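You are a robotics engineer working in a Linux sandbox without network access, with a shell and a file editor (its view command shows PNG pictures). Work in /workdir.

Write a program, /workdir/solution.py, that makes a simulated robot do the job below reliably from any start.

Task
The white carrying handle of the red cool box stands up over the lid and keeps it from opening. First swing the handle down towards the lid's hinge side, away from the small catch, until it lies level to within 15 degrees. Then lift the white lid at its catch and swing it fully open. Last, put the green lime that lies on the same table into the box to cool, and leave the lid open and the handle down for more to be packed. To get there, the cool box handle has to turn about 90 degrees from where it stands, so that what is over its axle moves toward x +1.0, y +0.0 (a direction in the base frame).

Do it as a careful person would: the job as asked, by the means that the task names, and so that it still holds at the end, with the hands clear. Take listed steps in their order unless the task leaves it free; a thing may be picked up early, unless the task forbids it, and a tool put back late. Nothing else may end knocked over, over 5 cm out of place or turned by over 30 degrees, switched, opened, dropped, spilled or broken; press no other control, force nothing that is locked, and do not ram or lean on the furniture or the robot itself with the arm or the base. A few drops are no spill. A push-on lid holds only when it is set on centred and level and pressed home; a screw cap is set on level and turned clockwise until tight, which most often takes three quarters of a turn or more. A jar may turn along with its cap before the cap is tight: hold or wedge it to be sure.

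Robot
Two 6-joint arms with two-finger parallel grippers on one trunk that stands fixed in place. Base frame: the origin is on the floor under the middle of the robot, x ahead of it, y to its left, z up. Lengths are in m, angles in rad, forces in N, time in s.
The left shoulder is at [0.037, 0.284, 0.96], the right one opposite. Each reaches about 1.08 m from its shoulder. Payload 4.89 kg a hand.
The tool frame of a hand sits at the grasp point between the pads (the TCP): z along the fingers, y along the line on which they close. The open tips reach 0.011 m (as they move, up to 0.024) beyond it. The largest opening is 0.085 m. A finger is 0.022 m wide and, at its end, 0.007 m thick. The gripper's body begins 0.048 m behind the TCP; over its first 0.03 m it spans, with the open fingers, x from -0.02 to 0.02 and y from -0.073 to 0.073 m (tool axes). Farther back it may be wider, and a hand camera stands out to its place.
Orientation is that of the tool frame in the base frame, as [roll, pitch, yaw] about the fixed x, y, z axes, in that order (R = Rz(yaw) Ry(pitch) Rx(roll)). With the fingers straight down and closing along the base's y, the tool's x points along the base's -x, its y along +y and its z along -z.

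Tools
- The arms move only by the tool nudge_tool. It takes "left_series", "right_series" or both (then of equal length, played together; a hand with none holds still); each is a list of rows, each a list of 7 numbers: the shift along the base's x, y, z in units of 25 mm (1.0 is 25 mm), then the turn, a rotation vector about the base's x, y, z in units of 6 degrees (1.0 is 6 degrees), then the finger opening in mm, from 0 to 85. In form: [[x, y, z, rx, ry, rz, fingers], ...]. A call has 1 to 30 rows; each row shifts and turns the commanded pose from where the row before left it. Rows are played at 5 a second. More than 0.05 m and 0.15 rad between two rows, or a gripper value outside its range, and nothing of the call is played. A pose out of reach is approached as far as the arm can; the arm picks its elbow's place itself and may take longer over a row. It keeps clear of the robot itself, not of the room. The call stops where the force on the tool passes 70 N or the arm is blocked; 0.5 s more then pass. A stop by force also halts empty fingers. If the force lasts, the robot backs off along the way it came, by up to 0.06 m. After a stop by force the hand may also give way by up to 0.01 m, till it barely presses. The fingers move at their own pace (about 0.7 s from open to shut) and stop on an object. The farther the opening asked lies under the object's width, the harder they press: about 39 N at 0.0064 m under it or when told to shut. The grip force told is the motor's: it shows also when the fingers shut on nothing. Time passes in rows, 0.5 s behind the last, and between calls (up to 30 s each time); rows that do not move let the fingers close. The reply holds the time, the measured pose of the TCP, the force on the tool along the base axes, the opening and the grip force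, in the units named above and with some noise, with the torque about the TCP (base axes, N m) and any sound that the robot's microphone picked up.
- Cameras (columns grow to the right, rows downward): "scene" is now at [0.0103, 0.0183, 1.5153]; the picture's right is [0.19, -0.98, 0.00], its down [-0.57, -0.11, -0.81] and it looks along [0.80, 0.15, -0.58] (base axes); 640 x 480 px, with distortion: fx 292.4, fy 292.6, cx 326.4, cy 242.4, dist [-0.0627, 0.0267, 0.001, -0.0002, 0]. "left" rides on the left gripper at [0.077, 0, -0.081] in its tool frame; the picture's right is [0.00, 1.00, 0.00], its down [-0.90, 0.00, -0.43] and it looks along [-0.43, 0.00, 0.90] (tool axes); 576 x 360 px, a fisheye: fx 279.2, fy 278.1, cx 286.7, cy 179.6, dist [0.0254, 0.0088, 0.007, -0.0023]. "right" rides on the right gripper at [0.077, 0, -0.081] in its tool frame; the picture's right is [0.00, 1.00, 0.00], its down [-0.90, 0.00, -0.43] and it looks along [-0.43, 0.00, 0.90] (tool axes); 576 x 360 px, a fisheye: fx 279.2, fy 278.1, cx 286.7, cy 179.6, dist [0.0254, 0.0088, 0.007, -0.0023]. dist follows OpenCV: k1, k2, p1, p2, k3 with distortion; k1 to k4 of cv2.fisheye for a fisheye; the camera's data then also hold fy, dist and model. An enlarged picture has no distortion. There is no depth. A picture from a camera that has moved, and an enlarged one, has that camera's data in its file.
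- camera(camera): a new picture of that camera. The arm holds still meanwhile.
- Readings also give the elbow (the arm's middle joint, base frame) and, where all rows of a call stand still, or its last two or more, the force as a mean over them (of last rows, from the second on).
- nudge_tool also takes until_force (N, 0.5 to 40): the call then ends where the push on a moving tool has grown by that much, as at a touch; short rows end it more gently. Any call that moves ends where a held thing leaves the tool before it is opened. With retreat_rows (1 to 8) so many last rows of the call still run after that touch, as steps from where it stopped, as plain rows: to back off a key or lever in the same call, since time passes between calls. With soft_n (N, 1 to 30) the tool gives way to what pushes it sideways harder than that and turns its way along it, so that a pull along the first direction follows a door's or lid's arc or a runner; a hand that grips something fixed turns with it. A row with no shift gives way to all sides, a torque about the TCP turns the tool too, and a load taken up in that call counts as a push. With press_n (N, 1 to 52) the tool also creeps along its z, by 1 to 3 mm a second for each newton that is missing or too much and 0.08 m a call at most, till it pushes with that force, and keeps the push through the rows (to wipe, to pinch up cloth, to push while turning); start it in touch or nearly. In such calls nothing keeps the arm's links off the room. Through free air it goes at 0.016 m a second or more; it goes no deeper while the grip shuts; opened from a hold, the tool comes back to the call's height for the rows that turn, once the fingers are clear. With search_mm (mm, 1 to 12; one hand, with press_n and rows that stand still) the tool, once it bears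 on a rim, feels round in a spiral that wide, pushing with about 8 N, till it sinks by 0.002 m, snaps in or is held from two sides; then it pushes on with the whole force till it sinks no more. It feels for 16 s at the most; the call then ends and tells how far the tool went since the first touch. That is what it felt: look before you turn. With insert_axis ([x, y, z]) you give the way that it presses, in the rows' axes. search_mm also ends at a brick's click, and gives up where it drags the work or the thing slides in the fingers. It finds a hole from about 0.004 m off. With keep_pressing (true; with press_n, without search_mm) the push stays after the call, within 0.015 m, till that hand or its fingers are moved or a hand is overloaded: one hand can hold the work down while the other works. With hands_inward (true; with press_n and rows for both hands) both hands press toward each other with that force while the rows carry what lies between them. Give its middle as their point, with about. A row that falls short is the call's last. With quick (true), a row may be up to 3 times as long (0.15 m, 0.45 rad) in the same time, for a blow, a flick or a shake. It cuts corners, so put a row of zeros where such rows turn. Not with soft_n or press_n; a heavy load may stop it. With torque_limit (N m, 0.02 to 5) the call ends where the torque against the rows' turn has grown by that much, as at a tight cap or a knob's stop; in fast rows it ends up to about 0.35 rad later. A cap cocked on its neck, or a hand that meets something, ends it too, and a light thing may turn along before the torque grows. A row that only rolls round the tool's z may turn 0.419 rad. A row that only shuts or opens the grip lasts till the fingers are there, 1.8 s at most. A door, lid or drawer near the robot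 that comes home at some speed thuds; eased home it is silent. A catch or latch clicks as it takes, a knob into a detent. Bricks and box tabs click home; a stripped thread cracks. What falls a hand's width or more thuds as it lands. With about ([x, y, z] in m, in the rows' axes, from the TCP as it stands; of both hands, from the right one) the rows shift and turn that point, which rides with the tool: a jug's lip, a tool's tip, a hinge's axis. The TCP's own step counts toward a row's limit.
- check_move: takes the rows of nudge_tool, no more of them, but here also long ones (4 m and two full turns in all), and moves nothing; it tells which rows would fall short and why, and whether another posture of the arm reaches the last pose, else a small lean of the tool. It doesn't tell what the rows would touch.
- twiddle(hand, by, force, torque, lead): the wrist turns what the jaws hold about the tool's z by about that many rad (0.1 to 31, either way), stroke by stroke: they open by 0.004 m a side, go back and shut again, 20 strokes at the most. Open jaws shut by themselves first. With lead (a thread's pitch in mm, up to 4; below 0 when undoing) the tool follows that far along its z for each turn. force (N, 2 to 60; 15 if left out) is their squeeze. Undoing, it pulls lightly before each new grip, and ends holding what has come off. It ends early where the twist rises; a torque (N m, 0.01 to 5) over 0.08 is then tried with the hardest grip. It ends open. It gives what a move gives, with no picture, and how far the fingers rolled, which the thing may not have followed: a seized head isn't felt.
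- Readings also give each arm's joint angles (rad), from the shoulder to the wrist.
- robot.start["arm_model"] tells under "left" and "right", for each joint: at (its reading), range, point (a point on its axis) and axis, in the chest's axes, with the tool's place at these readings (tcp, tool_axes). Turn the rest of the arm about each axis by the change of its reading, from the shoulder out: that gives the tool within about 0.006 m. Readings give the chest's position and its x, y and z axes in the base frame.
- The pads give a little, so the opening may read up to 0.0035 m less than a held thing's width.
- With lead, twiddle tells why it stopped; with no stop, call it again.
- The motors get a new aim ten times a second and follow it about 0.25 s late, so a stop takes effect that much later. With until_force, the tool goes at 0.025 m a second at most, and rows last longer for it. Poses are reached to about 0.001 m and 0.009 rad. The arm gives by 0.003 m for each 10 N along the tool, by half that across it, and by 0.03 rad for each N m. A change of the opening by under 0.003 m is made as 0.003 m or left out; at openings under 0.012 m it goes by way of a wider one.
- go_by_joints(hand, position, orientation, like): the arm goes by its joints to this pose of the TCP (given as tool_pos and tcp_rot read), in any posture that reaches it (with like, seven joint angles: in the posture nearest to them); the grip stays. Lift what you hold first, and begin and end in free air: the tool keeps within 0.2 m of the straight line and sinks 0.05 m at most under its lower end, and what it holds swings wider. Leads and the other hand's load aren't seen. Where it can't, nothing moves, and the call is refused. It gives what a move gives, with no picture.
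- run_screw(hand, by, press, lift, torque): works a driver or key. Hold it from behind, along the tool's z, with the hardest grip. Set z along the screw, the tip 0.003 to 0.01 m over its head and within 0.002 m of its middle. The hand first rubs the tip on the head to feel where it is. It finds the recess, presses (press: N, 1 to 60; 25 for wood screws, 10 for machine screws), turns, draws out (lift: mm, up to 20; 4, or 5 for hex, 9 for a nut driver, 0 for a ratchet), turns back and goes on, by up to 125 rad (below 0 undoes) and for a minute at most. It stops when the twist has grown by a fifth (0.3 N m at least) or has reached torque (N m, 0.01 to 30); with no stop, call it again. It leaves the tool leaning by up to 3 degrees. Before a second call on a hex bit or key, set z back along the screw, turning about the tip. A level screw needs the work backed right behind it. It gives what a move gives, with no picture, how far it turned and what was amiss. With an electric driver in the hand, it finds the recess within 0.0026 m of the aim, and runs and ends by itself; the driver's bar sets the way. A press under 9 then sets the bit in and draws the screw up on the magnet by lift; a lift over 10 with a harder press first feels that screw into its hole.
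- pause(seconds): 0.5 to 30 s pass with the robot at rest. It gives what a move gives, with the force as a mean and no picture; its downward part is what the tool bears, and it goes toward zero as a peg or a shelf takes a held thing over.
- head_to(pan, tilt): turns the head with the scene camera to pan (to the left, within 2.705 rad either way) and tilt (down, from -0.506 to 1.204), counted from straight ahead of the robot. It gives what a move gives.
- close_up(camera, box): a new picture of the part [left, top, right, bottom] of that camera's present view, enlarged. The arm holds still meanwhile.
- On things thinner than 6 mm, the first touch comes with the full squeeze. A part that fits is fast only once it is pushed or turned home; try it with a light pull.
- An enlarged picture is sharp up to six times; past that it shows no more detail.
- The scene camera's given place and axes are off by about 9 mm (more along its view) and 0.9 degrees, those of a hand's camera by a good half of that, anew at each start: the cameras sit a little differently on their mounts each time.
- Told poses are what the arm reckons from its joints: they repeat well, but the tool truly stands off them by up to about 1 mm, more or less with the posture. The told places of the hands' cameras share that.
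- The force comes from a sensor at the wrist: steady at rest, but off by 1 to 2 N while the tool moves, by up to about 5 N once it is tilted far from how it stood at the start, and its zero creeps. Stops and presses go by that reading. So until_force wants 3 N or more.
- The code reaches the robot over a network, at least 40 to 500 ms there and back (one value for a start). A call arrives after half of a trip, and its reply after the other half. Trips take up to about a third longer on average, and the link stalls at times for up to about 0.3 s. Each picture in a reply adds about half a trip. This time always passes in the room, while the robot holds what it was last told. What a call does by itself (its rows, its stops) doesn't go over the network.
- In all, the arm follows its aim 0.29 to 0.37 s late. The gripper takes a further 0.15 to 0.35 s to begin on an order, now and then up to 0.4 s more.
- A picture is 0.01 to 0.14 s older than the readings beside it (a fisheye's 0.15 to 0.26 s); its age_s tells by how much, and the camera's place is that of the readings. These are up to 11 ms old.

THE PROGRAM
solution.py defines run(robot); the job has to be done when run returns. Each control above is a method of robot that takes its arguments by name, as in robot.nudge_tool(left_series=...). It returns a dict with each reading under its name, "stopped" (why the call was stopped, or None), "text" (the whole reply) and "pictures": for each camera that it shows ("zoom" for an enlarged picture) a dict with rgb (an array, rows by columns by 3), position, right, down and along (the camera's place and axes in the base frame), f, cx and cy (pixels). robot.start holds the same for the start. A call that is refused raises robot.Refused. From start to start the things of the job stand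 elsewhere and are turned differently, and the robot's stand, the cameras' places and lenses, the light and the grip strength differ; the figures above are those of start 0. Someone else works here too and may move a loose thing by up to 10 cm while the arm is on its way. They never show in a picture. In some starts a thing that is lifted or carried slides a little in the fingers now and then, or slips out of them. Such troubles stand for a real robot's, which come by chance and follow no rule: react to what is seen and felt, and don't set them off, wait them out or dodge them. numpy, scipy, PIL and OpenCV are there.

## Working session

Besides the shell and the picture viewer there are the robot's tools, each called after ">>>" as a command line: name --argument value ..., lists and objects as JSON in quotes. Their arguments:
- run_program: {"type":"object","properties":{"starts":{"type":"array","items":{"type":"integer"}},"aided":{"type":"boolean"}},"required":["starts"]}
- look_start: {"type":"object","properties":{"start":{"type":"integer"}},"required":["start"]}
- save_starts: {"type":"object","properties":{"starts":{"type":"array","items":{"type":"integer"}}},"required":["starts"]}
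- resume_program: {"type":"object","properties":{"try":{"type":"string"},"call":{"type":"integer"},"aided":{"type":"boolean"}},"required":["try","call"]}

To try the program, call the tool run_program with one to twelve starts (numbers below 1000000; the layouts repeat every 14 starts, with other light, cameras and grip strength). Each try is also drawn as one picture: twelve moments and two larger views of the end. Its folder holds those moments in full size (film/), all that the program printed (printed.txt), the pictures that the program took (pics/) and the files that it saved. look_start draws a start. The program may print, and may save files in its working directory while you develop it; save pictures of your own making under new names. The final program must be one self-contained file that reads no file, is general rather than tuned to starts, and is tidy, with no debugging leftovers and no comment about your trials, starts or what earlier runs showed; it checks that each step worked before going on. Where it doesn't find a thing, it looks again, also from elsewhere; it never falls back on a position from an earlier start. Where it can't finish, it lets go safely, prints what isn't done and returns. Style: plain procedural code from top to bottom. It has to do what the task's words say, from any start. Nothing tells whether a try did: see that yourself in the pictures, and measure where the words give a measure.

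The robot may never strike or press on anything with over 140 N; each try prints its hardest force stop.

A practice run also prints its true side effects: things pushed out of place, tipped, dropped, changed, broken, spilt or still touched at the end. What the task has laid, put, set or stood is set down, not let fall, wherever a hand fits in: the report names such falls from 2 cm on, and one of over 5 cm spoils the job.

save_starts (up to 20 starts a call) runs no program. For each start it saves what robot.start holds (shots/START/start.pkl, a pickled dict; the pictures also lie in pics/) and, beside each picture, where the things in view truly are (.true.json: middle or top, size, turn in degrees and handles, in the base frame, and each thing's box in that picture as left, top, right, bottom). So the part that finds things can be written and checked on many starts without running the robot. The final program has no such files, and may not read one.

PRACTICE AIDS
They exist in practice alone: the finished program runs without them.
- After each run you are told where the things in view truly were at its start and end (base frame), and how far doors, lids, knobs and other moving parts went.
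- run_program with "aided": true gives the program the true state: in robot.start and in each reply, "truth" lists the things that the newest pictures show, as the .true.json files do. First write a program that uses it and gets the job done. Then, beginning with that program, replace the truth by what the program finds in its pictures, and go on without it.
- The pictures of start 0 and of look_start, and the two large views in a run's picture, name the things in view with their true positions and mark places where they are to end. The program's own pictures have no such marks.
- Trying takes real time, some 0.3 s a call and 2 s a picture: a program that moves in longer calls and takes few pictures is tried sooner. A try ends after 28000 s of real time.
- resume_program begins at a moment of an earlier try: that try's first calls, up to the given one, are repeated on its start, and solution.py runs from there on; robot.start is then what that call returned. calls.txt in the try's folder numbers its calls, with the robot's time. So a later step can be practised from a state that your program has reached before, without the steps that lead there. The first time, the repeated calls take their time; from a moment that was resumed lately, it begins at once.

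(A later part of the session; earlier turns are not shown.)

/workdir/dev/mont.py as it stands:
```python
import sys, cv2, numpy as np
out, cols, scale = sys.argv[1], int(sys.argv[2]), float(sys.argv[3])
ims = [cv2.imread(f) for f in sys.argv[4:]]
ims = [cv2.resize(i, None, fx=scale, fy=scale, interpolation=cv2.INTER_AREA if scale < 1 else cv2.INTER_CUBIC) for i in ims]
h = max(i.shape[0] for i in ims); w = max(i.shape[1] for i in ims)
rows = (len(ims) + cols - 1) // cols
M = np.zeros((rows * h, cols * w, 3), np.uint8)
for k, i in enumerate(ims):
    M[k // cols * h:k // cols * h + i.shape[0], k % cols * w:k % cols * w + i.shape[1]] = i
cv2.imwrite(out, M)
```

>>> run_program --starts '[0,4,9,11]' --aided true

```text
start 0: the program ran to its end; ended at 203 s after 99 calls; force stops 0; side effects: none; picture: runs/015_start0/film.png
truly, at the start (base frame, m): cool box handle middle [0.576, 0.195, 1.124], turned to 0.0 degrees (shut -96.0, open 96.0); cool box lid middle [0.575, 0.192, 1.075], turned to -0.0 degrees (shut 0.0, open 105.0); lime middle [0.654, -0.297, 0.773], turned -150.0 degrees; cool box middle [0.576, 0.192, 0.894], turned -91.0 degrees
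truly, at the end (base frame, m): cool box handle middle [0.712, 0.192, 0.974], turned to -96.0 degrees (shut -96.0, open 96.0); cool box lid middle [0.774, 0.189, 1.157], turned to 105.0 degrees (shut 0.0, open 105.0); lime middle [0.535, 0.197, 0.799], turned 4.0 degrees; cool box middle [0.576, 0.192, 0.894], turned -91.0 degrees
truly, parts that move: cool box handle turns from -96 (shut) to 96 (open) degrees: 0 at the start, -96 to 0 on the way, -96 at the end; cool box lid turns from 0 (shut) to 105 (open) degrees: -0 at the start, -0 to 105 on the way, 105 at the end
773]), ([0.05 , 0.055]), (0.51)), ((-2.64), ([ 0.652, -0.294,  0.773]), ([0.048, 0.054]), (0.38))]  (0.0s)
   t 142.9 right rows 4 {'until_force': 8} pos [0.6523, -0.2942, 0.7817] F [-0.2, -0.3, -0.3] w 0.0852 g 0.0  
see_lime -> (array([ 0.6513, -0.294 ,  0.7735]), np.float64(-2.3032296737341396)) err(mm) [-2.7  3.   0.5] heading 18 [((-3.09), ([ 0.651, -0.294,  0.773]), ([0.05 , 0.054]), (0.56)), ((-2.81), ([ 0.651, -0.294,  0.773]), ([0.049, 0.052]), (0.64)), ((-2.45), ([ 0.65 , -0.294,  0.773]), ([0.048, 0.049]), (0.8))]  (0.0s)
   t 145.5 right rows 1  pos [0.6524, -0.2942, 0.7818] F [-0.1, -0.4, 0.0] w 0.0559 g 0.0  
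   t 148.1 right rows 1  pos [0.6524, -0.2942, 0.7818] F [-0.4, -0.5, -0.1] w 0.0532 g 0.0  
   t 150.6 right rows 1  pos [0.6524, -0.2942, 0.7818] F [-0.2, -0.6, -0.1] w 0.0503 g 0.0  
   t 153.2 right rows 1  pos [0.6524, -0.2942, 0.7819] F [-0.2, -0.6, 0.2] w 0.0467 g 1.9  
   t 156.4 right rows 1  pos [0.6524, -0.2942, 0.7818] F [-0.3, -0.4, 2.7] w 0.0456 g 8.8  
   t 159.3 right rows 6  pos [0.6529, -0.2941, 0.8413] F [0.2, -0.3, -1.0] w 0.0456 g 8.8  
   t 166.1 right rows 30  pos [0.6057, 0.0153, 1.1208] F [-0.1, -0.6, -0.6] w 0.0456 g 8.5  
   t 170.4 right rows 18  pos [0.528, 0.1893, 1.1257] F [1.4, -0.7, -0.4] w 0.0456 g 8.3  
fit_box -> 0.9396825396825397 err(mm, box axes) [ 1.8 -0.5  0. ] yaw 0.26 deg, sd [0.7 1.2 0.5]   (0.1s)
box_moved -> False  ((0.9396825396825397), ([-0.    , -0.0003,  0.0011]), ([0.0007, 0.0012, 0.0008])) {'cool box handle': -96.0, 'cool box lid': 105.0} (0.2s)
   t 182.3 right rows 27 {'until_force': 8} pos [0.5399, 0.2088, 0.8609] F [2.8, 0.6, -0.8] w 0.0456 g 8.8  
   t 185.7 right rows 14 {'until_force': 3.5} pos [0.5367, 0.2084, 0.8204] F [3.8, -0.7, -0.3] w 0.0456 g 8.9  
release -0.0002580142428516563 [-0.0414  0.016   0.0704]
   t 187.2 right rows 1  pos [0.5367, 0.2084, 0.8206] F [3.7, -0.5, 0.2] w 0.0609 g 0.0  
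   t 194.9 right rows 30  pos [0.5282, 0.1888, 1.1259] F [0.8, -0.1, -0.3] w 0.0609 g 0.0  
see_lime -> (array([0.5349, 0.1948, 0.8005]), np.float64(-3.1337609640599244)) err(mm) [-0.1 -2.2  1.5] heading -4 [((-2.67), ([0.535, 0.195, 0.8  ]), ([0.044, 0.052]), (0.38)), ((-2.3), ([0.535, 0.195, 0.8  ]), ([0.042, 0.049]), (0.53)), ((-1.74), ([0.535, 0.195, 0.8  ]), ([0.039, 0.047]), (0.91))]  (0.0s)
   t 200.5 right rows 24  pos [0.3907, -0.3815, 1.3351] F [0.1, -0.2, 0.3] w 0.0609 g 0.0  
   t 201.9 right rows 1  pos [0.3902, -0.3811, 1.3354] F [-0.1, -0.4, 0.1] w 0.0852 g 0.0  
Done.

start 4: the program ran to its end; ended at 271 s after 125 calls; force stops 0; side effects: none; picture: runs/015_start4/film.png
truly, at the start (base frame, m): cool box handle middle [0.603, 0.228, 1.124], turned to 0.0 degrees (shut -96.0, open 96.0); cool box lid middle [0.606, 0.227, 1.075], turned to -0.0 degrees (shut 0.0, open 105.0); lime middle [0.753, -0.18, 0.773], turned 166.0 degrees; cool box middle [0.606, 0.228, 0.894], turned -4.0 degrees
truly, at the end (base frame, m): cool box handle middle [0.614, 0.364, 0.974], turned to -96.0 degrees (shut -96.0, open 96.0); cool box lid middle [0.621, 0.426, 1.157], turned to 105.0 degrees (shut 0.0, open 105.0); cool box middle [0.606, 0.228, 0.894], turned -4.0 degrees
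truly, parts that move: cool box handle turns from -96 (shut) to 96 (open) degrees: 0 at the start, -96 to 0 on the way, -96 at the end; cool box lid turns from 0 (shut) to 105 (open) degrees: -0 at the start, -0 to 105 on the way, 105 at the end
  0.5] heading -2 [((-2.69), ([ 0.751, -0.179,  0.774]), ([0.051, 0.057]), (0.56)), ((-2.58), ([ 0.75 , -0.179,  0.774]), ([0.05 , 0.056]), (0.5)), ((-2.13), ([ 0.75 , -0.18 ,  0.774]), ([0.048, 0.054]), (0.79))]  (0.0s)
   t 205.2 right rows 3 {'until_force': 8} pos [0.7505, -0.1789, 0.7818] F [0.5, 0.7, 0.7] w 0.0853 g 0.0  
see_lime -> (array([ 0.7486, -0.1785,  0.7735]), np.float64(-2.987467071972312)) err(mm) [-4.4  1.5  0.5] heading 23 [((-2.86), ([ 0.749, -0.179,  0.774]), ([0.05 , 0.051]), (0.66)), ((-2.74), ([ 0.748, -0.178,  0.774]), ([0.048, 0.05 ]), (0.61)), ((-2.59), ([ 0.747, -0.179,  0.774]), ([0.047, 0.048]), (0.6))]  (0.0s)
   t 209.2 right rows 1  pos [0.7505, -0.1792, 0.7815] F [-0.3, 0.4, 0.3] w 0.0563 g 0.1  
   t 212.5 right rows 1  pos [0.7505, -0.1792, 0.7815] F [-0.5, 0.2, 0.3] w 0.0531 g 0.0  
   t 215.7 right rows 1  pos [0.7505, -0.1793, 0.7816] F [-0.3, 0.5, 0.2] w 0.0493 g 0.1  
   t 218.8 right rows 1  pos [0.7505, -0.1793, 0.7817] F [-0.5, 0.2, 0.7] w 0.0473 g 1.1  
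   t 221.9 right rows 1  pos [0.7505, -0.1792, 0.782] F [-0.6, -0.1, 1.4] w 0.0461 g 7.7  
   t 225.8 right rows 7  pos [0.7505, -0.1791, 0.8414] F [-0.5, -0.3, -0.5] w 0.0455 g 6.6  
   t 233.0 right rows 28  pos [0.5756, 0.1926, 1.1262] F [-0.6, -0.4, -0.5] w 0.0455 g 7.5  
fit_box -> 0.7533783783783784 err(mm, box axes) [ 0.7 -1.4  0.2] yaw -0.12 deg, sd [0.8 0.9 0.5]   (0.2s)
box_moved -> False  ((0.7533783783783784), ([ 0.0013,  0.0011, -0.0009]), ([0.0008, 0.0009, 0.0013])) {'cool box handle': -96.0, 'cool box lid': 105.0} (0.2s)
   t 246.7 right rows 27 {'until_force': 8} pos [0.6021, 0.2058, 0.8668] F [-1.3, 0.1, 0.3] w 0.0455 g 6.9  
   t 250.9 right rows 16 {'until_force': 3.5} pos [0.6027, 0.1899, 0.8247] F [-0.9, 0.2, 0.0] w 0.0455 g 6.9  
release -0.0005344260313002724 [-0.0377  0.0008  0.0747]
   t 252.7 right rows 1  pos [0.6026, 0.19, 0.8245] F [-0.9, 0.0, 0.4] w 0.06 g 0.1  
   t 261.1 right rows 30  pos [0.5748, 0.192, 1.1252] F [-0.3, 0.0, 0.3] w 0.06 g 0.1  
see_lime -> (array([0.5975, 0.1972, 0.8005]), np.float64(2.2108939057939234)) err(mm) [-1.5  1.2  0.5] heading -9 [((-2.57), ([0.598, 0.197, 0.801]), ([0.045, 0.052]), (0.43)), ((-2.2), ([0.597, 0.197, 0.801]), ([0.043, 0.049]), (0.62)), ((-1.61), ([0.598, 0.197, 0.801]), ([0.04 , 0.046]), (0.99))]  (0.0s)
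   t 268.0 right rows 24  pos [0.391, -0.3819, 1.3353] F [0.2, 0.6, -0.1] w 0.06 g 0.1  
   t 269.9 right rows 1  pos [0.3905, -0.3815, 1.3355] F [0.1, 0.7, -0.2] w 0.0853 g 0.0  
Done.

start 9: the program ran to its end; ended at 299 s after 172 calls; force stops 0; side effects: none; picture: runs/015_start9/film.png
truly, at the start (base frame, m): cool box handle middle [0.586, 0.218, 1.124], turned to 0.0 degrees (shut -96.0, open 96.0); cool box lid middle [0.585, 0.215, 1.075], turned to -0.0 degrees (shut 0.0, open 105.0); lime middle [0.476, -0.198, 0.773], turned 68.0 degrees; cool box middle [0.586, 0.215, 0.894], turned -92.0 degrees
truly, at the end (base frame, m): cool box handle middle [0.716, 0.213, 0.974], turned to -96.0 degrees (shut -96.0, open 96.0); cool box lid middle [0.779, 0.208, 1.157], turned to 105.0 degrees (shut 0.0, open 105.0); lime middle [0.553, 0.174, 0.8], turned -93.0 degrees; cool box middle [0.581, 0.215, 0.894], turned -92.0 degrees
truly, parts that move: cool box handle turns from -96 (shut) to 96 (open) degrees: 0 at the start, -96 to 0 on the way, -96 at the end; cool box lid turns from 0 (shut) to 105 (open) degrees: -0 at the start, -0 to 105 on the way, 105 at the end
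pos [0.4736, -0.2046, 0.7813] F [-0.8, -1.5, 0.2] w 0.0852 g 0.1  
see_lime -> (array([ 0.4744, -0.2027,  0.7735]), np.float64(-2.0659756223421235)) err(mm) [-1.6 -4.7  0.5] heading -6 [((-3.07), ([ 0.474, -0.203,  0.773]), ([0.05 , 0.055]), (0.48)), ((-2.88), ([ 0.474, -0.203,  0.773]), ([0.049, 0.054]), (0.47)), ((-2.51), ([ 0.474, -0.204,  0.773]), ([0.047, 0.053]), (0.69))]  (0.0s)
   t 242.1 left rows 1  pos [0.4736, -0.2046, 0.7812] F [-0.6, -1.5, 0.1] w 0.0564 g 0.1  
   t 244.6 left rows 1  pos [0.4736, -0.2046, 0.7812] F [-0.7, -1.6, 0.4] w 0.0532 g 0.2  
   t 247.0 left rows 1  pos [0.4737, -0.2046, 0.7812] F [-0.7, -1.9, 0.1] w 0.0492 g 0.0  
   t 249.5 left rows 1  pos [0.4736, -0.2046, 0.7813] F [-0.7, -1.7, 0.3] w 0.0472 g 1.4  
   t 252.4 left rows 1  pos [0.4735, -0.2047, 0.7815] F [-0.7, -1.1, 2.8] w 0.0464 g 5.9  
   t 255.3 left rows 6  pos [0.4637, -0.2271, 0.8357] F [-0.7, -0.8, -0.9] w 0.0464 g 6.5  
   t 262.1 left rows 30  pos [0.5182, 0.0436, 1.1233] F [-0.7, -0.8, -0.6] w 0.046 g 6.0  
   t 266.3 left rows 18  pos [0.5588, 0.171, 1.1257] F [-0.7, 0.8, -1.6] w 0.046 g 5.7  
fit_box -> 0.9381107491856677 err(mm, box axes) [ 2.3 -0.4  0.4] yaw -0.29 deg, sd [0.7 1.1 0.5]   (0.2s)
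box_moved -> False  ((0.9381107491856677), ([ 0.0002,  0.0015, -0.0001]), ([0.0007, 0.0011, 0.001 ])) {'cool box handle': -96.0, 'cool box lid': 105.0} (0.2s)
   t 278.9 left rows 29 {'until_force': 8} pos [0.5616, 0.169, 0.8426] F [-0.4, 0.9, -1.0] w 0.046 g 5.5  
   t 282.0 left rows 15 {'until_force': 3.5} pos [0.5534, 0.1647, 0.8141] F [-0.4, 1.0, -1.0] w 0.046 g 5.7 stopped in row 13 (left hand): the force on the tool changed by as much as was asked; the  
release 0.01113177574049673 [-0.028  -0.0493  0.0641]
   t 283.2 left rows 1  pos [0.5534, 0.1647, 0.8141] F [-0.3, 1.3, -0.7] w 0.0604 g 0.1  
   t 290.9 left rows 30  pos [0.56, 0.1709, 1.1148] F [0.1, 1.0, -0.7] w 0.0604 g 0.1  
   t 291.7 left rows 1  pos [0.5597, 0.1708, 1.1264] F [0.2, 1.0, -0.9] w 0.0604 g 0.0  
see_lime -> (array([0.5538, 0.1738, 0.8005]), np.float64(-1.638390848915048)) err(mm) [ 0.8 -0.2  0.5] heading -1 [((-2.88), ([0.554, 0.174, 0.8  ]), ([0.045, 0.056]), (0.32)), ((-2.47), ([0.554, 0.173, 0.8  ]), ([0.043, 0.055]), (0.53)), ((-2.06), ([0.554, 0.173, 0.8  ]), ([0.04 , 0.052]), (0.74))]  (0.0s)
   t 296.9 left rows 22  pos [0.3913, 0.3824, 1.3346] F [0.2, 0.6, 0.0] w 0.0604 g 0.0  
   t 298.2 left rows 1  pos [0.3908, 0.382, 1.335] F [-0.4, 0.4, 0.3] w 0.0852 g 0.0  
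Done.

start 11: the program ran to its end; ended at 203 s after 96 calls; force stops 0; side effects: none; picture: runs/015_start11/film.png
truly, at the start (base frame, m): cool box handle middle [0.504, 0.159, 1.124], turned to 0.0 degrees (shut -96.0, open 96.0); cool box lid middle [0.502, 0.157, 1.075], turned to -0.0 degrees (shut 0.0, open 105.0); lime middle [0.608, -0.182, 0.773], turned -79.0 degrees; cool box middle [0.503, 0.157, 0.894], turned -113.0 degrees
truly, at the end (base frame, m): cool box handle middle [0.627, 0.106, 0.974], turned to -96.0 degrees (shut -96.0, open 96.0); cool box lid middle [0.684, 0.079, 1.157], turned to 105.0 degrees (shut 0.0, open 105.0); lime middle [0.472, 0.139, 0.799], turned -53.0 degrees; cool box middle [0.502, 0.157, 0.894], turned -113.0 degrees
truly, parts that move: cool box handle turns from -96 (shut) to 96 (open) degrees: 0 at the start, -96 to 0 on the way, -96 at the end; cool box lid turns from 0 (shut) to 105 (open) degrees: -0 at the start, -0 to 105 on the way, 105 at the end
6, -0.184,  0.773]), ([0.051, 0.056]), (0.57)), ((-2.63), ([ 0.606, -0.184,  0.773]), ([0.05 , 0.055]), (0.42))]  (0.0s)
   t 142.9 right rows 3 {'until_force': 8} pos [0.6062, -0.1841, 0.7802] F [0.2, -0.4, 0.3] w 0.0851 g 0.2  
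see_lime -> (array([ 0.6061, -0.1848,  0.7728]), np.float64(1.8800683587669726)) err(mm) [-1.9 -2.8 -0.2] heading 7 [((-2.96), ([ 0.606, -0.185,  0.773]), ([0.051, 0.054]), (0.47)), ((-2.83), ([ 0.606, -0.185,  0.773]), ([0.05 , 0.053]), (0.37)), ((-2.65), ([ 0.606, -0.185,  0.773]), ([0.048, 0.051]), (0.42))]  (0.0s)
   t 145.7 right rows 1  pos [0.6064, -0.184, 0.7803] F [0.2, -0.2, 0.4] w 0.0562 g 0.0  
   t 148.5 right rows 1  pos [0.6064, -0.184, 0.7803] F [0.2, -0.3, 0.3] w 0.0533 g 0.1  
   t 151.2 right rows 1  pos [0.6063, -0.184, 0.7803] F [0.4, -0.5, 0.4] w 0.0503 g 0.0  
   t 154.0 right rows 1  pos [0.6064, -0.1841, 0.7804] F [0.0, -0.5, 0.7] w 0.0466 g 1.0  
   t 156.2 right rows 1  pos [0.6064, -0.184, 0.7806] F [0.0, -0.6, 0.6] w 0.0459 g 6.5  
   t 159.3 right rows 6  pos [0.6058, -0.1838, 0.8406] F [0.1, -0.4, -0.7] w 0.0459 g 6.3  
   t 166.4 right rows 30  pos [0.4738, -0.0415, 1.2567] F [0.7, -0.8, -0.1] w 0.0459 g 6.3  
   t 169.5 right rows 12  pos [0.4809, 0.1435, 1.1246] F [0.9, -0.6, -0.7] w 0.0459 g 6.2  
fit_box -> 0.9868852459016394 err(mm, box axes) [ 0.3 -0.9 -0.5] yaw -0.40 deg, sd [0.8 1.  0.5]   (0.1s)
box_moved -> False  ((0.9868852459016394), ([-0.0016, -0.    , -0.0014]), ([0.0008, 0.001 , 0.0007])) {'cool box handle': -96.0, 'cool box lid': 105.0} (0.2s)
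   t 181.8 right rows 27 {'until_force': 8} pos [0.4788, 0.1461, 0.8582] F [1.0, -0.3, -0.4] w 0.0459 g 6.0  
   t 185.4 right rows 14 {'until_force': 3.5} pos [0.4727, 0.1501, 0.8165] F [0.7, 0.0, -1.0] w 0.0459 g 6.4  
release -0.0009563810422259511 [-0.0261 -0.0174  0.0672]
   t 186.8 right rows 1  pos [0.4727, 0.1501, 0.8166] F [0.9, -0.5, -0.4] w 0.0599 g 0.0  
   t 194.6 right rows 30  pos [0.4809, 0.1447, 1.1249] F [1.2, -0.5, -0.3] w 0.0599 g 0.0  
see_lime -> (array([0.4709, 0.1377, 0.7998]), np.float64(2.1010614615004854)) err(mm) [-1.1 -1.3  0.8] heading -7 [((-2.89), ([0.471, 0.138, 0.8  ]), ([0.045, 0.053]), (0.29)), ((-2.49), ([0.471, 0.138, 0.8  ]), ([0.043, 0.051]), (0.49)), ((-1.88), ([0.471, 0.138, 0.8  ]), ([0.04, 0.05]), (0.92))]  (0.0s)
   t 200.2 right rows 22  pos [0.3906, -0.3813, 1.3355] F [0.1, 0.0, -0.1] w 0.0599 g 0.0  
   t 201.6 right rows 1  pos [0.3903, -0.3811, 1.3358] F [0.3, -0.1, 0.0] w 0.0851 g 0.0  
Done.
```

```bash
cd /workdir; cat > dev/brief.sh <<'E'
#!/bin/bash
# the notable lines of a run's log
for r in "$@"; do echo "== $r"; grep -vE "^   t .*g [0-9.]+ +$|^look_at -> (left|right)" $r/printed.txt | sed -E 's/^(see_lime -> )\(array\([^)]*\), np.float64\([^)]*\)\)/\1/; s/the force on the tool changed by as much as was asked.*the /FORCE /; s/\{.cool box handle.: ([-0-9.]+), .cool box lid.: ([-0-9.]+)\}/[h \1 l \2]/' | cut -c1-${W:-190}; done
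E
chmod +x dev/brief.sh; dev/brief.sh runs/015_start9 runs/015_start4
```

```text
== runs/015_start9
guess_box -> True err(mm, box axes) [-9.1 -7.1 13. ] yaw 0.39 deg, sd [50. 50. 50.]   (0.3s)
fit_box -> 0.993421052631579 err(mm, box axes) [-9.7 -0.7 13.3] yaw 0.00 deg, sd [3.  2.9 3.7]   (0.2s)
fit_box -> 0.9928057553956835 err(mm, box axes) [-8.1 -1.4 10.5] yaw 0.10 deg, sd [2.4 2.4 2.5]   (0.1s)
catch_shows -> True  ((92.00392), (5.2296524))  (0.0s)
fit_box -> 1.0 err(mm, box axes) [-4.6 -1.4 11.9] yaw 0.02 deg, sd [1.5 0.5 2.1]   (0.1s)
handle plan left [(-0.05, 1, 0, 8, np.float64(0.016069542440204462))]
fit_box -> 0.9508196721311475 err(mm, box axes) [-2.2 -3.1  8.8] yaw -0.00 deg, sd [1.4 1.4 1.8]   (0.2s)
box_moved -> False  ((0.9508196721311475), ([ 0.0024, -0.0018, -0.0001]), ([0.0014, 0.0014, 0.001 ])) [h 0.0 l -0.0] (0.2s)
   t 50.5 left rows 23 {'until_force': 12} pos [0.7824, 0.1968, 0.9722] F [-0.3, -0.2, -0.6] w 0.0852 g 0.0 stopped in row 19 (left hand): FORCE  
handle_lies_level -> True  (([0., 0., 0., 0., 0., 0., 0., 0., 0., 0., 0., 0.]), ([1., 1., 1., 1., 1., 1., 1., 1., 1., 1., 1., 1.])) [h -96.0 l -0.0] (0.0s)
lid plan left [-1.    0.    0.14  1.05  1.85] [np.float64(0.018776484363817875)]
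fit_box -> 0.9151785714285714 err(mm, box axes) [-2.2 -3.   9.2] yaw -0.54 deg, sd [1.6 1.5 1.9]   (0.1s)
box_moved -> False  ((0.9151785714285714), ([-0.0017, -0.0017, -0.0018]), ([0.0016, 0.0015, 0.0013])) [h -96.0 l -0.0] (0.2s)
   t 87.2 left rows 11 {'until_force': 3.5} pos [0.4321, 0.2176, 1.055] F [0.6, -5.6, 1.4] w 0.0344 g 0.0 stopped in row 10 (left hand): FORCE  
rim_shows -> False  ((0), (32), 32) [h -96.0 l -0.0] (0.0s)
rim_shows -> False  ((0), (28), 32) [h -96.0 l -0.0] (0.0s)
rim_shows -> False  ((0), (20), 32) [h -96.0 l -0.0] (0.0s)
guess_box -> True err(mm, box axes) [-5.1 -1.6 11.9] yaw -0.35 deg, sd [50.  50.   2.1]   (0.3s)
fit_box -> 0.9424778761061947 err(mm, box axes) [-2.3 -2.5  8.8] yaw -0.45 deg, sd [1.1 1.1 1.8]   (0.2s)
fit_box -> 1.0 err(mm, box axes) [-2.6 -0.8  8.7] yaw -0.45 deg, sd [1.2 0.7 1.8]   (0.1s)
fit_box -> 1.0 err(mm, box axes) [-2.5 -1.1  8.8] yaw -0.50 deg, sd [1.2 0.5 1.8]   (0.1s)
lid plan left [1.   0.   0.14 1.05 1.85] [np.float64(0.010813625229304347)]
   check_move: left hand would fall short: row 24 (row 24: the arm would meet the robot's body; short by 0.004 m and 0.017 rad; no clear posture reaches the last pose from here; it does with
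lid plan left [1.   0.   0.14 1.22 1.85] [np.float64(0.010813625229304347)]
   check_move: left hand would fall short: row 24 (row 24: the arm would meet the robot's body; short by 0.004 m and 0.017 rad; no clear posture reaches the last pose from here; it does with
lid plan left [1.   0.   0.14 0.87 1.85] [np.float64(0.010813625229304347)]
   check_move: left hand would fall short: row 24 (row 24: the arm would meet the robot's body; short by 0.004 m and 0.017 rad; no clear posture reaches the last pose from here; it does with
lid plan right [1.   0.79 0.03 1.05 1.85] [np.float64(0.01906890078714759)]
fit_box -> 0.96 err(mm, box axes) [-1.7 -2.   8.8] yaw -0.48 deg, sd [1.1 1.1 1.7]   (0.1s)
box_moved -> False  ((0.96), ([ 0.0008, -0.0009,  0.    ]), ([0.0011, 0.0011, 0.0009])) [h -96.0 l -0.0] (0.2s)
   t 138.4 right rows 10 {'until_force': 3.5} pos [0.4302, 0.211, 1.0502] F [1.5, -1.7, -3.6] w 0.034 g 0.1 stopped in row 9 (right hand): FORCE  
rim_shows -> False  ((0), (32), 32) [h -96.0 l -0.0] (0.0s)
rim_shows -> False  ((0), (28), 32) [h -96.0 l -0.0] (0.0s)
rim_shows -> False  ((0), (21), 32) [h -96.0 l -0.0] (0.0s)
guess_box -> True err(mm, box axes) [-2.7 -2.2  8.8] yaw -0.28 deg, sd [50.  50.   1.8]   (0.3s)
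fit_box -> 0.9537444933920705 err(mm, box axes) [-2.1 -2.5  8.3] yaw -0.24 deg, sd [1.  0.9 1.7]   (0.2s)
fit_box -> 0.9964028776978417 err(mm, box axes) [-2.4 -1.8  8.3] yaw -0.25 deg, sd [1.2 0.6 1.6]   (0.1s)
fit_box -> 1.0 err(mm, box axes) [-2.4 -1.9  8.3] yaw -0.28 deg, sd [1.1 0.5 1.6]   (0.1s)
lid plan left [-1.    0.    0.24  1.05  1.85] [np.float64(0.031089533496861582)]
fit_box -> 0.9244444444444444 err(mm, box axes) [-2.  -2.4  8.3] yaw -0.32 deg, sd [1.2 1.  1.6]   (0.1s)
box_moved -> False  ((0.9244444444444444), ([ 0.0004, -0.0006, -0.0001]), ([0.0012, 0.001 , 0.0012])) [h -96.0 l -0.0] (0.1s)
   t 185.9 left rows 10 {'until_force': 3.5} pos [0.4291, 0.2169, 1.0552] F [-1.2, -5.1, 0.3] w 0.0336 g 0.0 stopped in row 10 (left hand): FORCE  
   t 189.7 left rows 10 {'until_force': 3.5} pos [0.4269, 0.2174, 1.0385] F [1.1, -4.9, 2.8] w 0.0344 g 0.3 stopped in row 10 (left hand): FORCE  
touch error 0.0045111116384854745 -0.008341417021692665
rim_shows -> True  ((24), (8), 32) [h -96.0 l 105.0] (0.0s)
depths {'left': np.float64(-0.0055110628118839634), 'right': np.float64(0.02040015368711201)}
see_lime ->  err(mm) [-2.5  1.4  0.5] heading -3 [((-2.15), ([ 0.474, -0.197,  0.773]), ([0.051, 0.061]), (0.67)), ((-1.44), ([ 0.474, -0.196,  0.773]), ([0.043, 0.056]), (1.28))]  (0.0s)
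see_lime ->  err(mm) [-1.3 -4.2  0.5] heading -7 [((-2.56), ([ 0.476, -0.201,  0.773]), ([0.053, 0.06 ]), (0.84)), ((-2.6), ([ 0.475, -0.202,  0.773]), ([0.052, 0.059]), (0.62)), ((-2.61), (
see_lime ->  err(mm) [-0.8 -3.5  0.5] heading -8 [((-2.93), ([ 0.475, -0.202,  0.773]), ([0.052, 0.058]), (0.6)), ((-2.78), ([ 0.475, -0.202,  0.773]), ([0.051, 0.057]), (0.52)), ((-2.8), ([
see_lime ->  err(mm) [-1.6 -4.7  0.5] heading -6 [((-3.07), ([ 0.474, -0.203,  0.773]), ([0.05 , 0.055]), (0.48)), ((-2.88), ([ 0.474, -0.203,  0.773]), ([0.049, 0.054]), (0.47)), ((-2.51), 
fit_box -> 0.9381107491856677 err(mm, box axes) [ 2.3 -0.4  0.4] yaw -0.29 deg, sd [0.7 1.1 0.5]   (0.2s)
box_moved -> False  ((0.9381107491856677), ([ 0.0002,  0.0015, -0.0001]), ([0.0007, 0.0011, 0.001 ])) [h -96.0 l 105.0] (0.2s)
   t 282.0 left rows 15 {'until_force': 3.5} pos [0.5534, 0.1647, 0.8141] F [-0.4, 1.0, -1.0] w 0.046 g 5.7 stopped in row 13 (left hand): FORCE  
release 0.01113177574049673 [-0.028  -0.0493  0.0641]
see_lime ->  err(mm) [ 0.8 -0.2  0.5] heading -1 [((-2.88), ([0.554, 0.174, 0.8  ]), ([0.045, 0.056]), (0.32)), ((-2.47), ([0.554, 0.173, 0.8  ]), ([0.043, 0.055]), (0.53)), ((-2.06), ([0.55
Done.
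== runs/015_start4
guess_box -> True err(mm, box axes) [  5.5   0.3 -12.2] yaw 0.24 deg, sd [50. 50. 50.]   (0.4s)
fit_box -> 0.9252747252747253 err(mm, box axes) [  0.8   1.3 -10.8] yaw 0.25 deg, sd [3.1 2.9 4.6]   (0.2s)
fit_box -> 0.962457337883959 err(mm, box axes) [-3.8  2.4  0.2] yaw 0.44 deg, sd [2.4 2.2 1.7]   (0.2s)
catch_shows -> False  ((70.6302), (38.61133))  (0.0s)
fit_box -> 0.9583333333333334 err(mm, box axes) [ 1.9 -1.2  0.2] yaw 0.19 deg, sd [1.2 1.3 1.3]   (0.2s)
catch_shows -> False  ((75.81901), (75.725914))  (0.0s)
guess_box -> True err(mm, box axes) [-1.6 -0.7  0.2] yaw -0.05 deg, sd [50.  50.   1.3]   (0.4s)
fit_box -> 0.8938679245283019 err(mm, box axes) [-1.1  1.1  1.2] yaw 0.08 deg, sd [1.  1.1 1.2]   (0.3s)
fit_box -> 0.9633333333333334 err(mm, box axes) [-1.1  0.9  1.5] yaw 0.21 deg, sd [1.1 1.1 1.1]   (0.1s)
catch_shows -> True  ((72.46354), (35.095543))  (0.0s)
fit_box -> 1.0 err(mm, box axes) [ 0.  -0.2  4.3] yaw 0.16 deg, sd [0.3 0.8 0.6]   (0.1s)
look_at -> None    (0.0s)
handle_lies_level -> False  (([1., 1., 1., 1., 1., 1., 1., 1., 1., 1., 1., 1.]), ([1., 1., 1., 1., 1., 1., 1., 1., 1., 1., 1., 1.])) [h 0.0 l -0.0] (0.0s)
handle plan left [(0.0, -1, 0, 32, np.float64(0.020214623914990244))]
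fit_box -> 0.9593220338983051 err(mm, box axes) [-0.6  0.6  4.4] yaw -0.02 deg, sd [0.9 0.8 0.6]   (0.1s)
box_moved -> False  ((0.9593220338983051), ([-0.0008, -0.0006, -0.0006]), ([0.0009, 0.0008, 0.0011])) [h 0.0 l -0.0] (0.2s)
look_at -> None    (0.0s)
handle_lies_level -> True  (([0., 0., 0., 0., 0., 0., 0., 0., 0., 0., 0., 0.]), ([1., 1., 1., 1., 1., 1., 1., 1., 1., 1., 1., 1.])) [h -96.0 l -0.0] (0.0s)
lid plan right [-1.   -0.26  0.03  0.52  1.75] [np.float64(0.017337708100947626)]
fit_box -> 0.7457627118644068 err(mm, box axes) [ 0.2 -0.1  4.3] yaw -0.17 deg, sd [0.7 1.  0.6]   (0.2s)
box_moved -> False  ((0.7457627118644068), ([-0.0001, -0.0019, -0.0011]), ([0.0007, 0.001 , 0.0013])) [h -96.0 l -0.0] (0.2s)
   t 140.7 right rows 11 {'until_force': 3.5} pos [0.6, 0.0742, 1.0462] F [-0.6, -0.4, 1.0] w 0.0345 g 0.1 stopped in row 8 (right hand): FORCE  
   t 144.8 right rows 10 {'until_force': 3.5} pos [0.5994, 0.0721, 1.0334] F [-1.3, 0.0, 1.9] w 0.0345 g 0.2 stopped in row 10 (right hand): FORCE 
touch error -0.0005435294205688346 -0.004309034592265837
rim_shows -> True  ((24), (8), 32) [h -96.0 l 105.0] (0.0s)
depths {'right': np.float64(0.01671272558440562)}
see_lime ->  err(mm) [-3.8  1.3  0.5] heading -25 [((-2.05), ([ 0.75 , -0.179,  0.774]), ([0.054, 0.059]), (0.85)), ((-2.21), ([ 0.749, -0.179,  0.774]), ([0.05 , 0.052]), (0.51)), ((-1.89),
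see_lime ->  err(mm) [-2.   0.5  0.5] heading -3 [((-2.56), ([ 0.751, -0.179,  0.774]), ([0.052, 0.059]), (0.72)), ((-2.52), ([ 0.751, -0.179,  0.774]), ([0.051, 0.056]), (0.58)), ((-2.34), 
see_lime ->  err(mm) [-2.2  0.4  0.5] heading -3 [((-2.53), ([ 0.751, -0.18 ,  0.774]), ([0.053, 0.058]), (0.74)), ((-2.4), ([ 0.75 , -0.18 ,  0.774]), ([0.052, 0.055]), (0.7)), ((-2.28), ([
see_lime ->  err(mm) [-2.4  0.6  0.5] heading -2 [((-2.69), ([ 0.751, -0.179,  0.774]), ([0.051, 0.057]), (0.56)), ((-2.58), ([ 0.75 , -0.179,  0.774]), ([0.05 , 0.056]), (0.5)), ((-2.13), (
see_lime ->  err(mm) [-4.4  1.5  0.5] heading 23 [((-2.86), ([ 0.749, -0.179,  0.774]), ([0.05 , 0.051]), (0.66)), ((-2.74), ([ 0.748, -0.178,  0.774]), ([0.048, 0.05 ]), (0.61)), ((-2.59), 
fit_box -> 0.7533783783783784 err(mm, box axes) [ 0.7 -1.4  0.2] yaw -0.12 deg, sd [0.8 0.9 0.5]   (0.2s)
box_moved -> False  ((0.7533783783783784), ([ 0.0013,  0.0011, -0.0009]), ([0.0008, 0.0009, 0.0013])) [h -96.0 l 105.0] (0.2s)
release -0.0005344260313002724 [-0.0377  0.0008  0.0747]
see_lime ->  err(mm) [-1.5  1.2  0.5] heading -9 [((-2.57), ([0.598, 0.197, 0.801]), ([0.045, 0.052]), (0.43)), ((-2.2), ([0.597, 0.197, 0.801]), ([0.043, 0.049]), (0.62)), ((-1.61), ([0.598
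Done.
```

```bash
cd /workdir; python3 dev/mont.py /tmp/m.png 3 0.85 $(ls runs/015_start{4,9,11,0}/pics/*zoom.png); ls runs/015_start{4,9,11,0}/pics/*zoom.png; dev/brief.sh runs/015_start0 runs/015_start11 | grep -v see_lime
```

```text
runs/015_start0/pics/016_zoom.png
runs/015_start11/pics/016_zoom.png
runs/015_start4/pics/017_zoom.png
runs/015_start4/pics/028_zoom.png
runs/015_start4/pics/043_zoom.png
runs/015_start9/pics/016_zoom.png
== runs/015_start0
guess_box -> True err(mm, box axes) [-6.2 -2.4 -1.2] yaw 1.27 deg, sd [50. 50. 50.]   (0.3s)
fit_box -> 0.9934065934065934 err(mm, box axes) [-3.  -5.7 -2.5] yaw -0.03 deg, sd [3.  2.9 3.7]   (0.3s)
fit_box -> 1.0 err(mm, box axes) [-2.9 -4.3  1.7] yaw -0.06 deg, sd [2.4 2.5 2.4]   (0.1s)
catch_shows -> True  ((124.65999), (12.439453))  (0.0s)
fit_box -> 1.0 err(mm, box axes) [ 1.7 -0.2  2.4] yaw -0.06 deg, sd [1.5 0.5 2.1]   (0.1s)
handle plan left [(0.0, 1, 0, 8, np.float64(0.016069542440204664))]
fit_box -> 0.9735099337748344 err(mm, box axes) [ 0.4 -0.5  3. ] yaw -0.10 deg, sd [1.4 1.3 1.8]   (0.2s)
box_moved -> False  ((0.9735099337748344), ([-0.0013, -0.0002, -0.0001]), ([0.0014, 0.0013, 0.001 ])) [h 0.0 l -0.0] (0.2s)
handle_lies_level -> True  (([0., 0., 0., 0., 0., 0., 0., 0., 0., 0., 0., 0.]), ([1., 1., 1., 1., 1., 1., 1., 1., 1., 1., 1., 1.])) [h -96.0 l -0.0] (0.0s)
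lid plan left [-1.    0.    0.14  1.05  1.85] [np.float64(0.023845520455858277)]
fit_box -> 0.9254385964912281 err(mm, box axes) [ 0.9 -0.2  2.9] yaw -0.14 deg, sd [1.5 1.4 1.8]   (0.1s)
box_moved -> False  ((0.9254385964912281), ([-0.0008,  0.0001, -0.0002]), ([0.0015, 0.0014, 0.0012])) [h -96.0 l -0.0] (0.1s)
   t 88.8 left rows 11 {'until_force': 3.5} pos [0.4251, 0.1937, 1.0464] F [1.2, -0.5, 0.7] w 0.034 g 0.0 stopped in row 8 (left hand): FORCE c 
   t 91.8 left rows 10 {'until_force': 3.5} pos [0.4229, 0.1933, 1.0358] F [2.6, 0.1, 2.9] w 0.0343 g 0.6 stopped in row 8 (left hand): FORCE c 
touch error 0.00016606294901937158 -0.002405359944639418
rim_shows -> True  ((24), (8), 32) [h -96.0 l 105.0] (0.0s)
depths {'left': np.float64(-0.005355957801748693), 'right': np.float64(0.012196558360929477)}
fit_box -> 0.9396825396825397 err(mm, box axes) [ 1.8 -0.5  0. ] yaw 0.26 deg, sd [0.7 1.2 0.5]   (0.1s)
box_moved -> False  ((0.9396825396825397), ([-0.    , -0.0003,  0.0011]), ([0.0007, 0.0012, 0.0008])) [h -96.0 l 105.0] (0.2s)
release -0.0002580142428516563 [-0.0414  0.016   0.0704]
Done.
== runs/015_start11
guess_box -> True err(mm, box axes) [-5.4 -1.8 11.1] yaw -0.55 deg, sd [50. 50. 50.]   (0.4s)
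fit_box -> 0.9607390300230947 err(mm, box axes) [-3.6 -0.4  5.5] yaw 0.00 deg, sd [2.9 2.7 4.1]   (0.2s)
fit_box -> 0.9884169884169884 err(mm, box axes) [-2.7  1.4  5.6] yaw 0.05 deg, sd [2.5 2.3 2.4]   (0.1s)
catch_shows -> True  ((137.63574), (5.3916016))  (0.0s)
fit_box -> 1.0 err(mm, box axes) [-1.9 -0.7  6.2] yaw 0.03 deg, sd [1.1 0.9 1.8]   (0.1s)
handle plan right [(-0.1, -1, 12, 32, np.float64(0.017614190460621154))]
fit_box -> 0.9834983498349835 err(mm, box axes) [-2.  -1.6  5.9] yaw -0.05 deg, sd [1.1 1.1 1.7]   (0.2s)
box_moved -> False  ((0.9834983498349835), ([-0.0004, -0.0008, -0.0003]), ([0.0011, 0.0011, 0.0007])) [h 0.0 l -0.0] (0.2s)
handle_lies_level -> True  (([0., 0., 0., 0., 0., 0., 0., 0., 0., 0., 0., 0.]), ([1., 1., 1., 1., 1., 1., 1., 1., 1., 1., 1., 1.])) [h -96.0 l -0.0] (0.0s)
lid plan right [1.   0.79 0.14 1.22 1.85] [np.float64(0.009746174153038661)]
fit_box -> 0.9806763285024155 err(mm, box axes) [-2.5 -2.1  5.8] yaw -0.40 deg, sd [1.1 1.1 1.7]   (0.1s)
box_moved -> False  ((0.9806763285024155), ([-0.0021, -0.0011, -0.0014]), ([0.0011, 0.0011, 0.0008])) [h -96.0 l -0.0] (0.2s)
   t 89.5 right rows 10 {'until_force': 3.5} pos [0.3581, 0.2079, 1.0501] F [-1.6, 5.1, -3.4] w 0.0337 g 0.1 stopped in row 9 (right hand): FORCE  
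   t 93.3 right rows 10 {'until_force': 3.5} pos [0.3564, 0.2087, 1.0353] F [-1.2, 4.7, -1.9] w 0.034 g 0.8 stopped in row 10 (right hand): FORCE 
touch error 0.002781117553807147 -0.006887220961916851
rim_shows -> True  ((32), (0), 32) [h -96.0 l 105.0] (0.0s)
depths {'left': np.float64(-0.005361438507807684), 'right': np.float64(0.009648057988749348)}
fit_box -> 0.9868852459016394 err(mm, box axes) [ 0.3 -0.9 -0.5] yaw -0.40 deg, sd [0.8 1.  0.5]   (0.1s)
box_moved -> False  ((0.9868852459016394), ([-0.0016, -0.    , -0.0014]), ([0.0008, 0.001 , 0.0007])) [h -96.0 l 105.0] (0.2s)
release -0.0009563810422259511 [-0.0261 -0.0174  0.0672]
Done.
```

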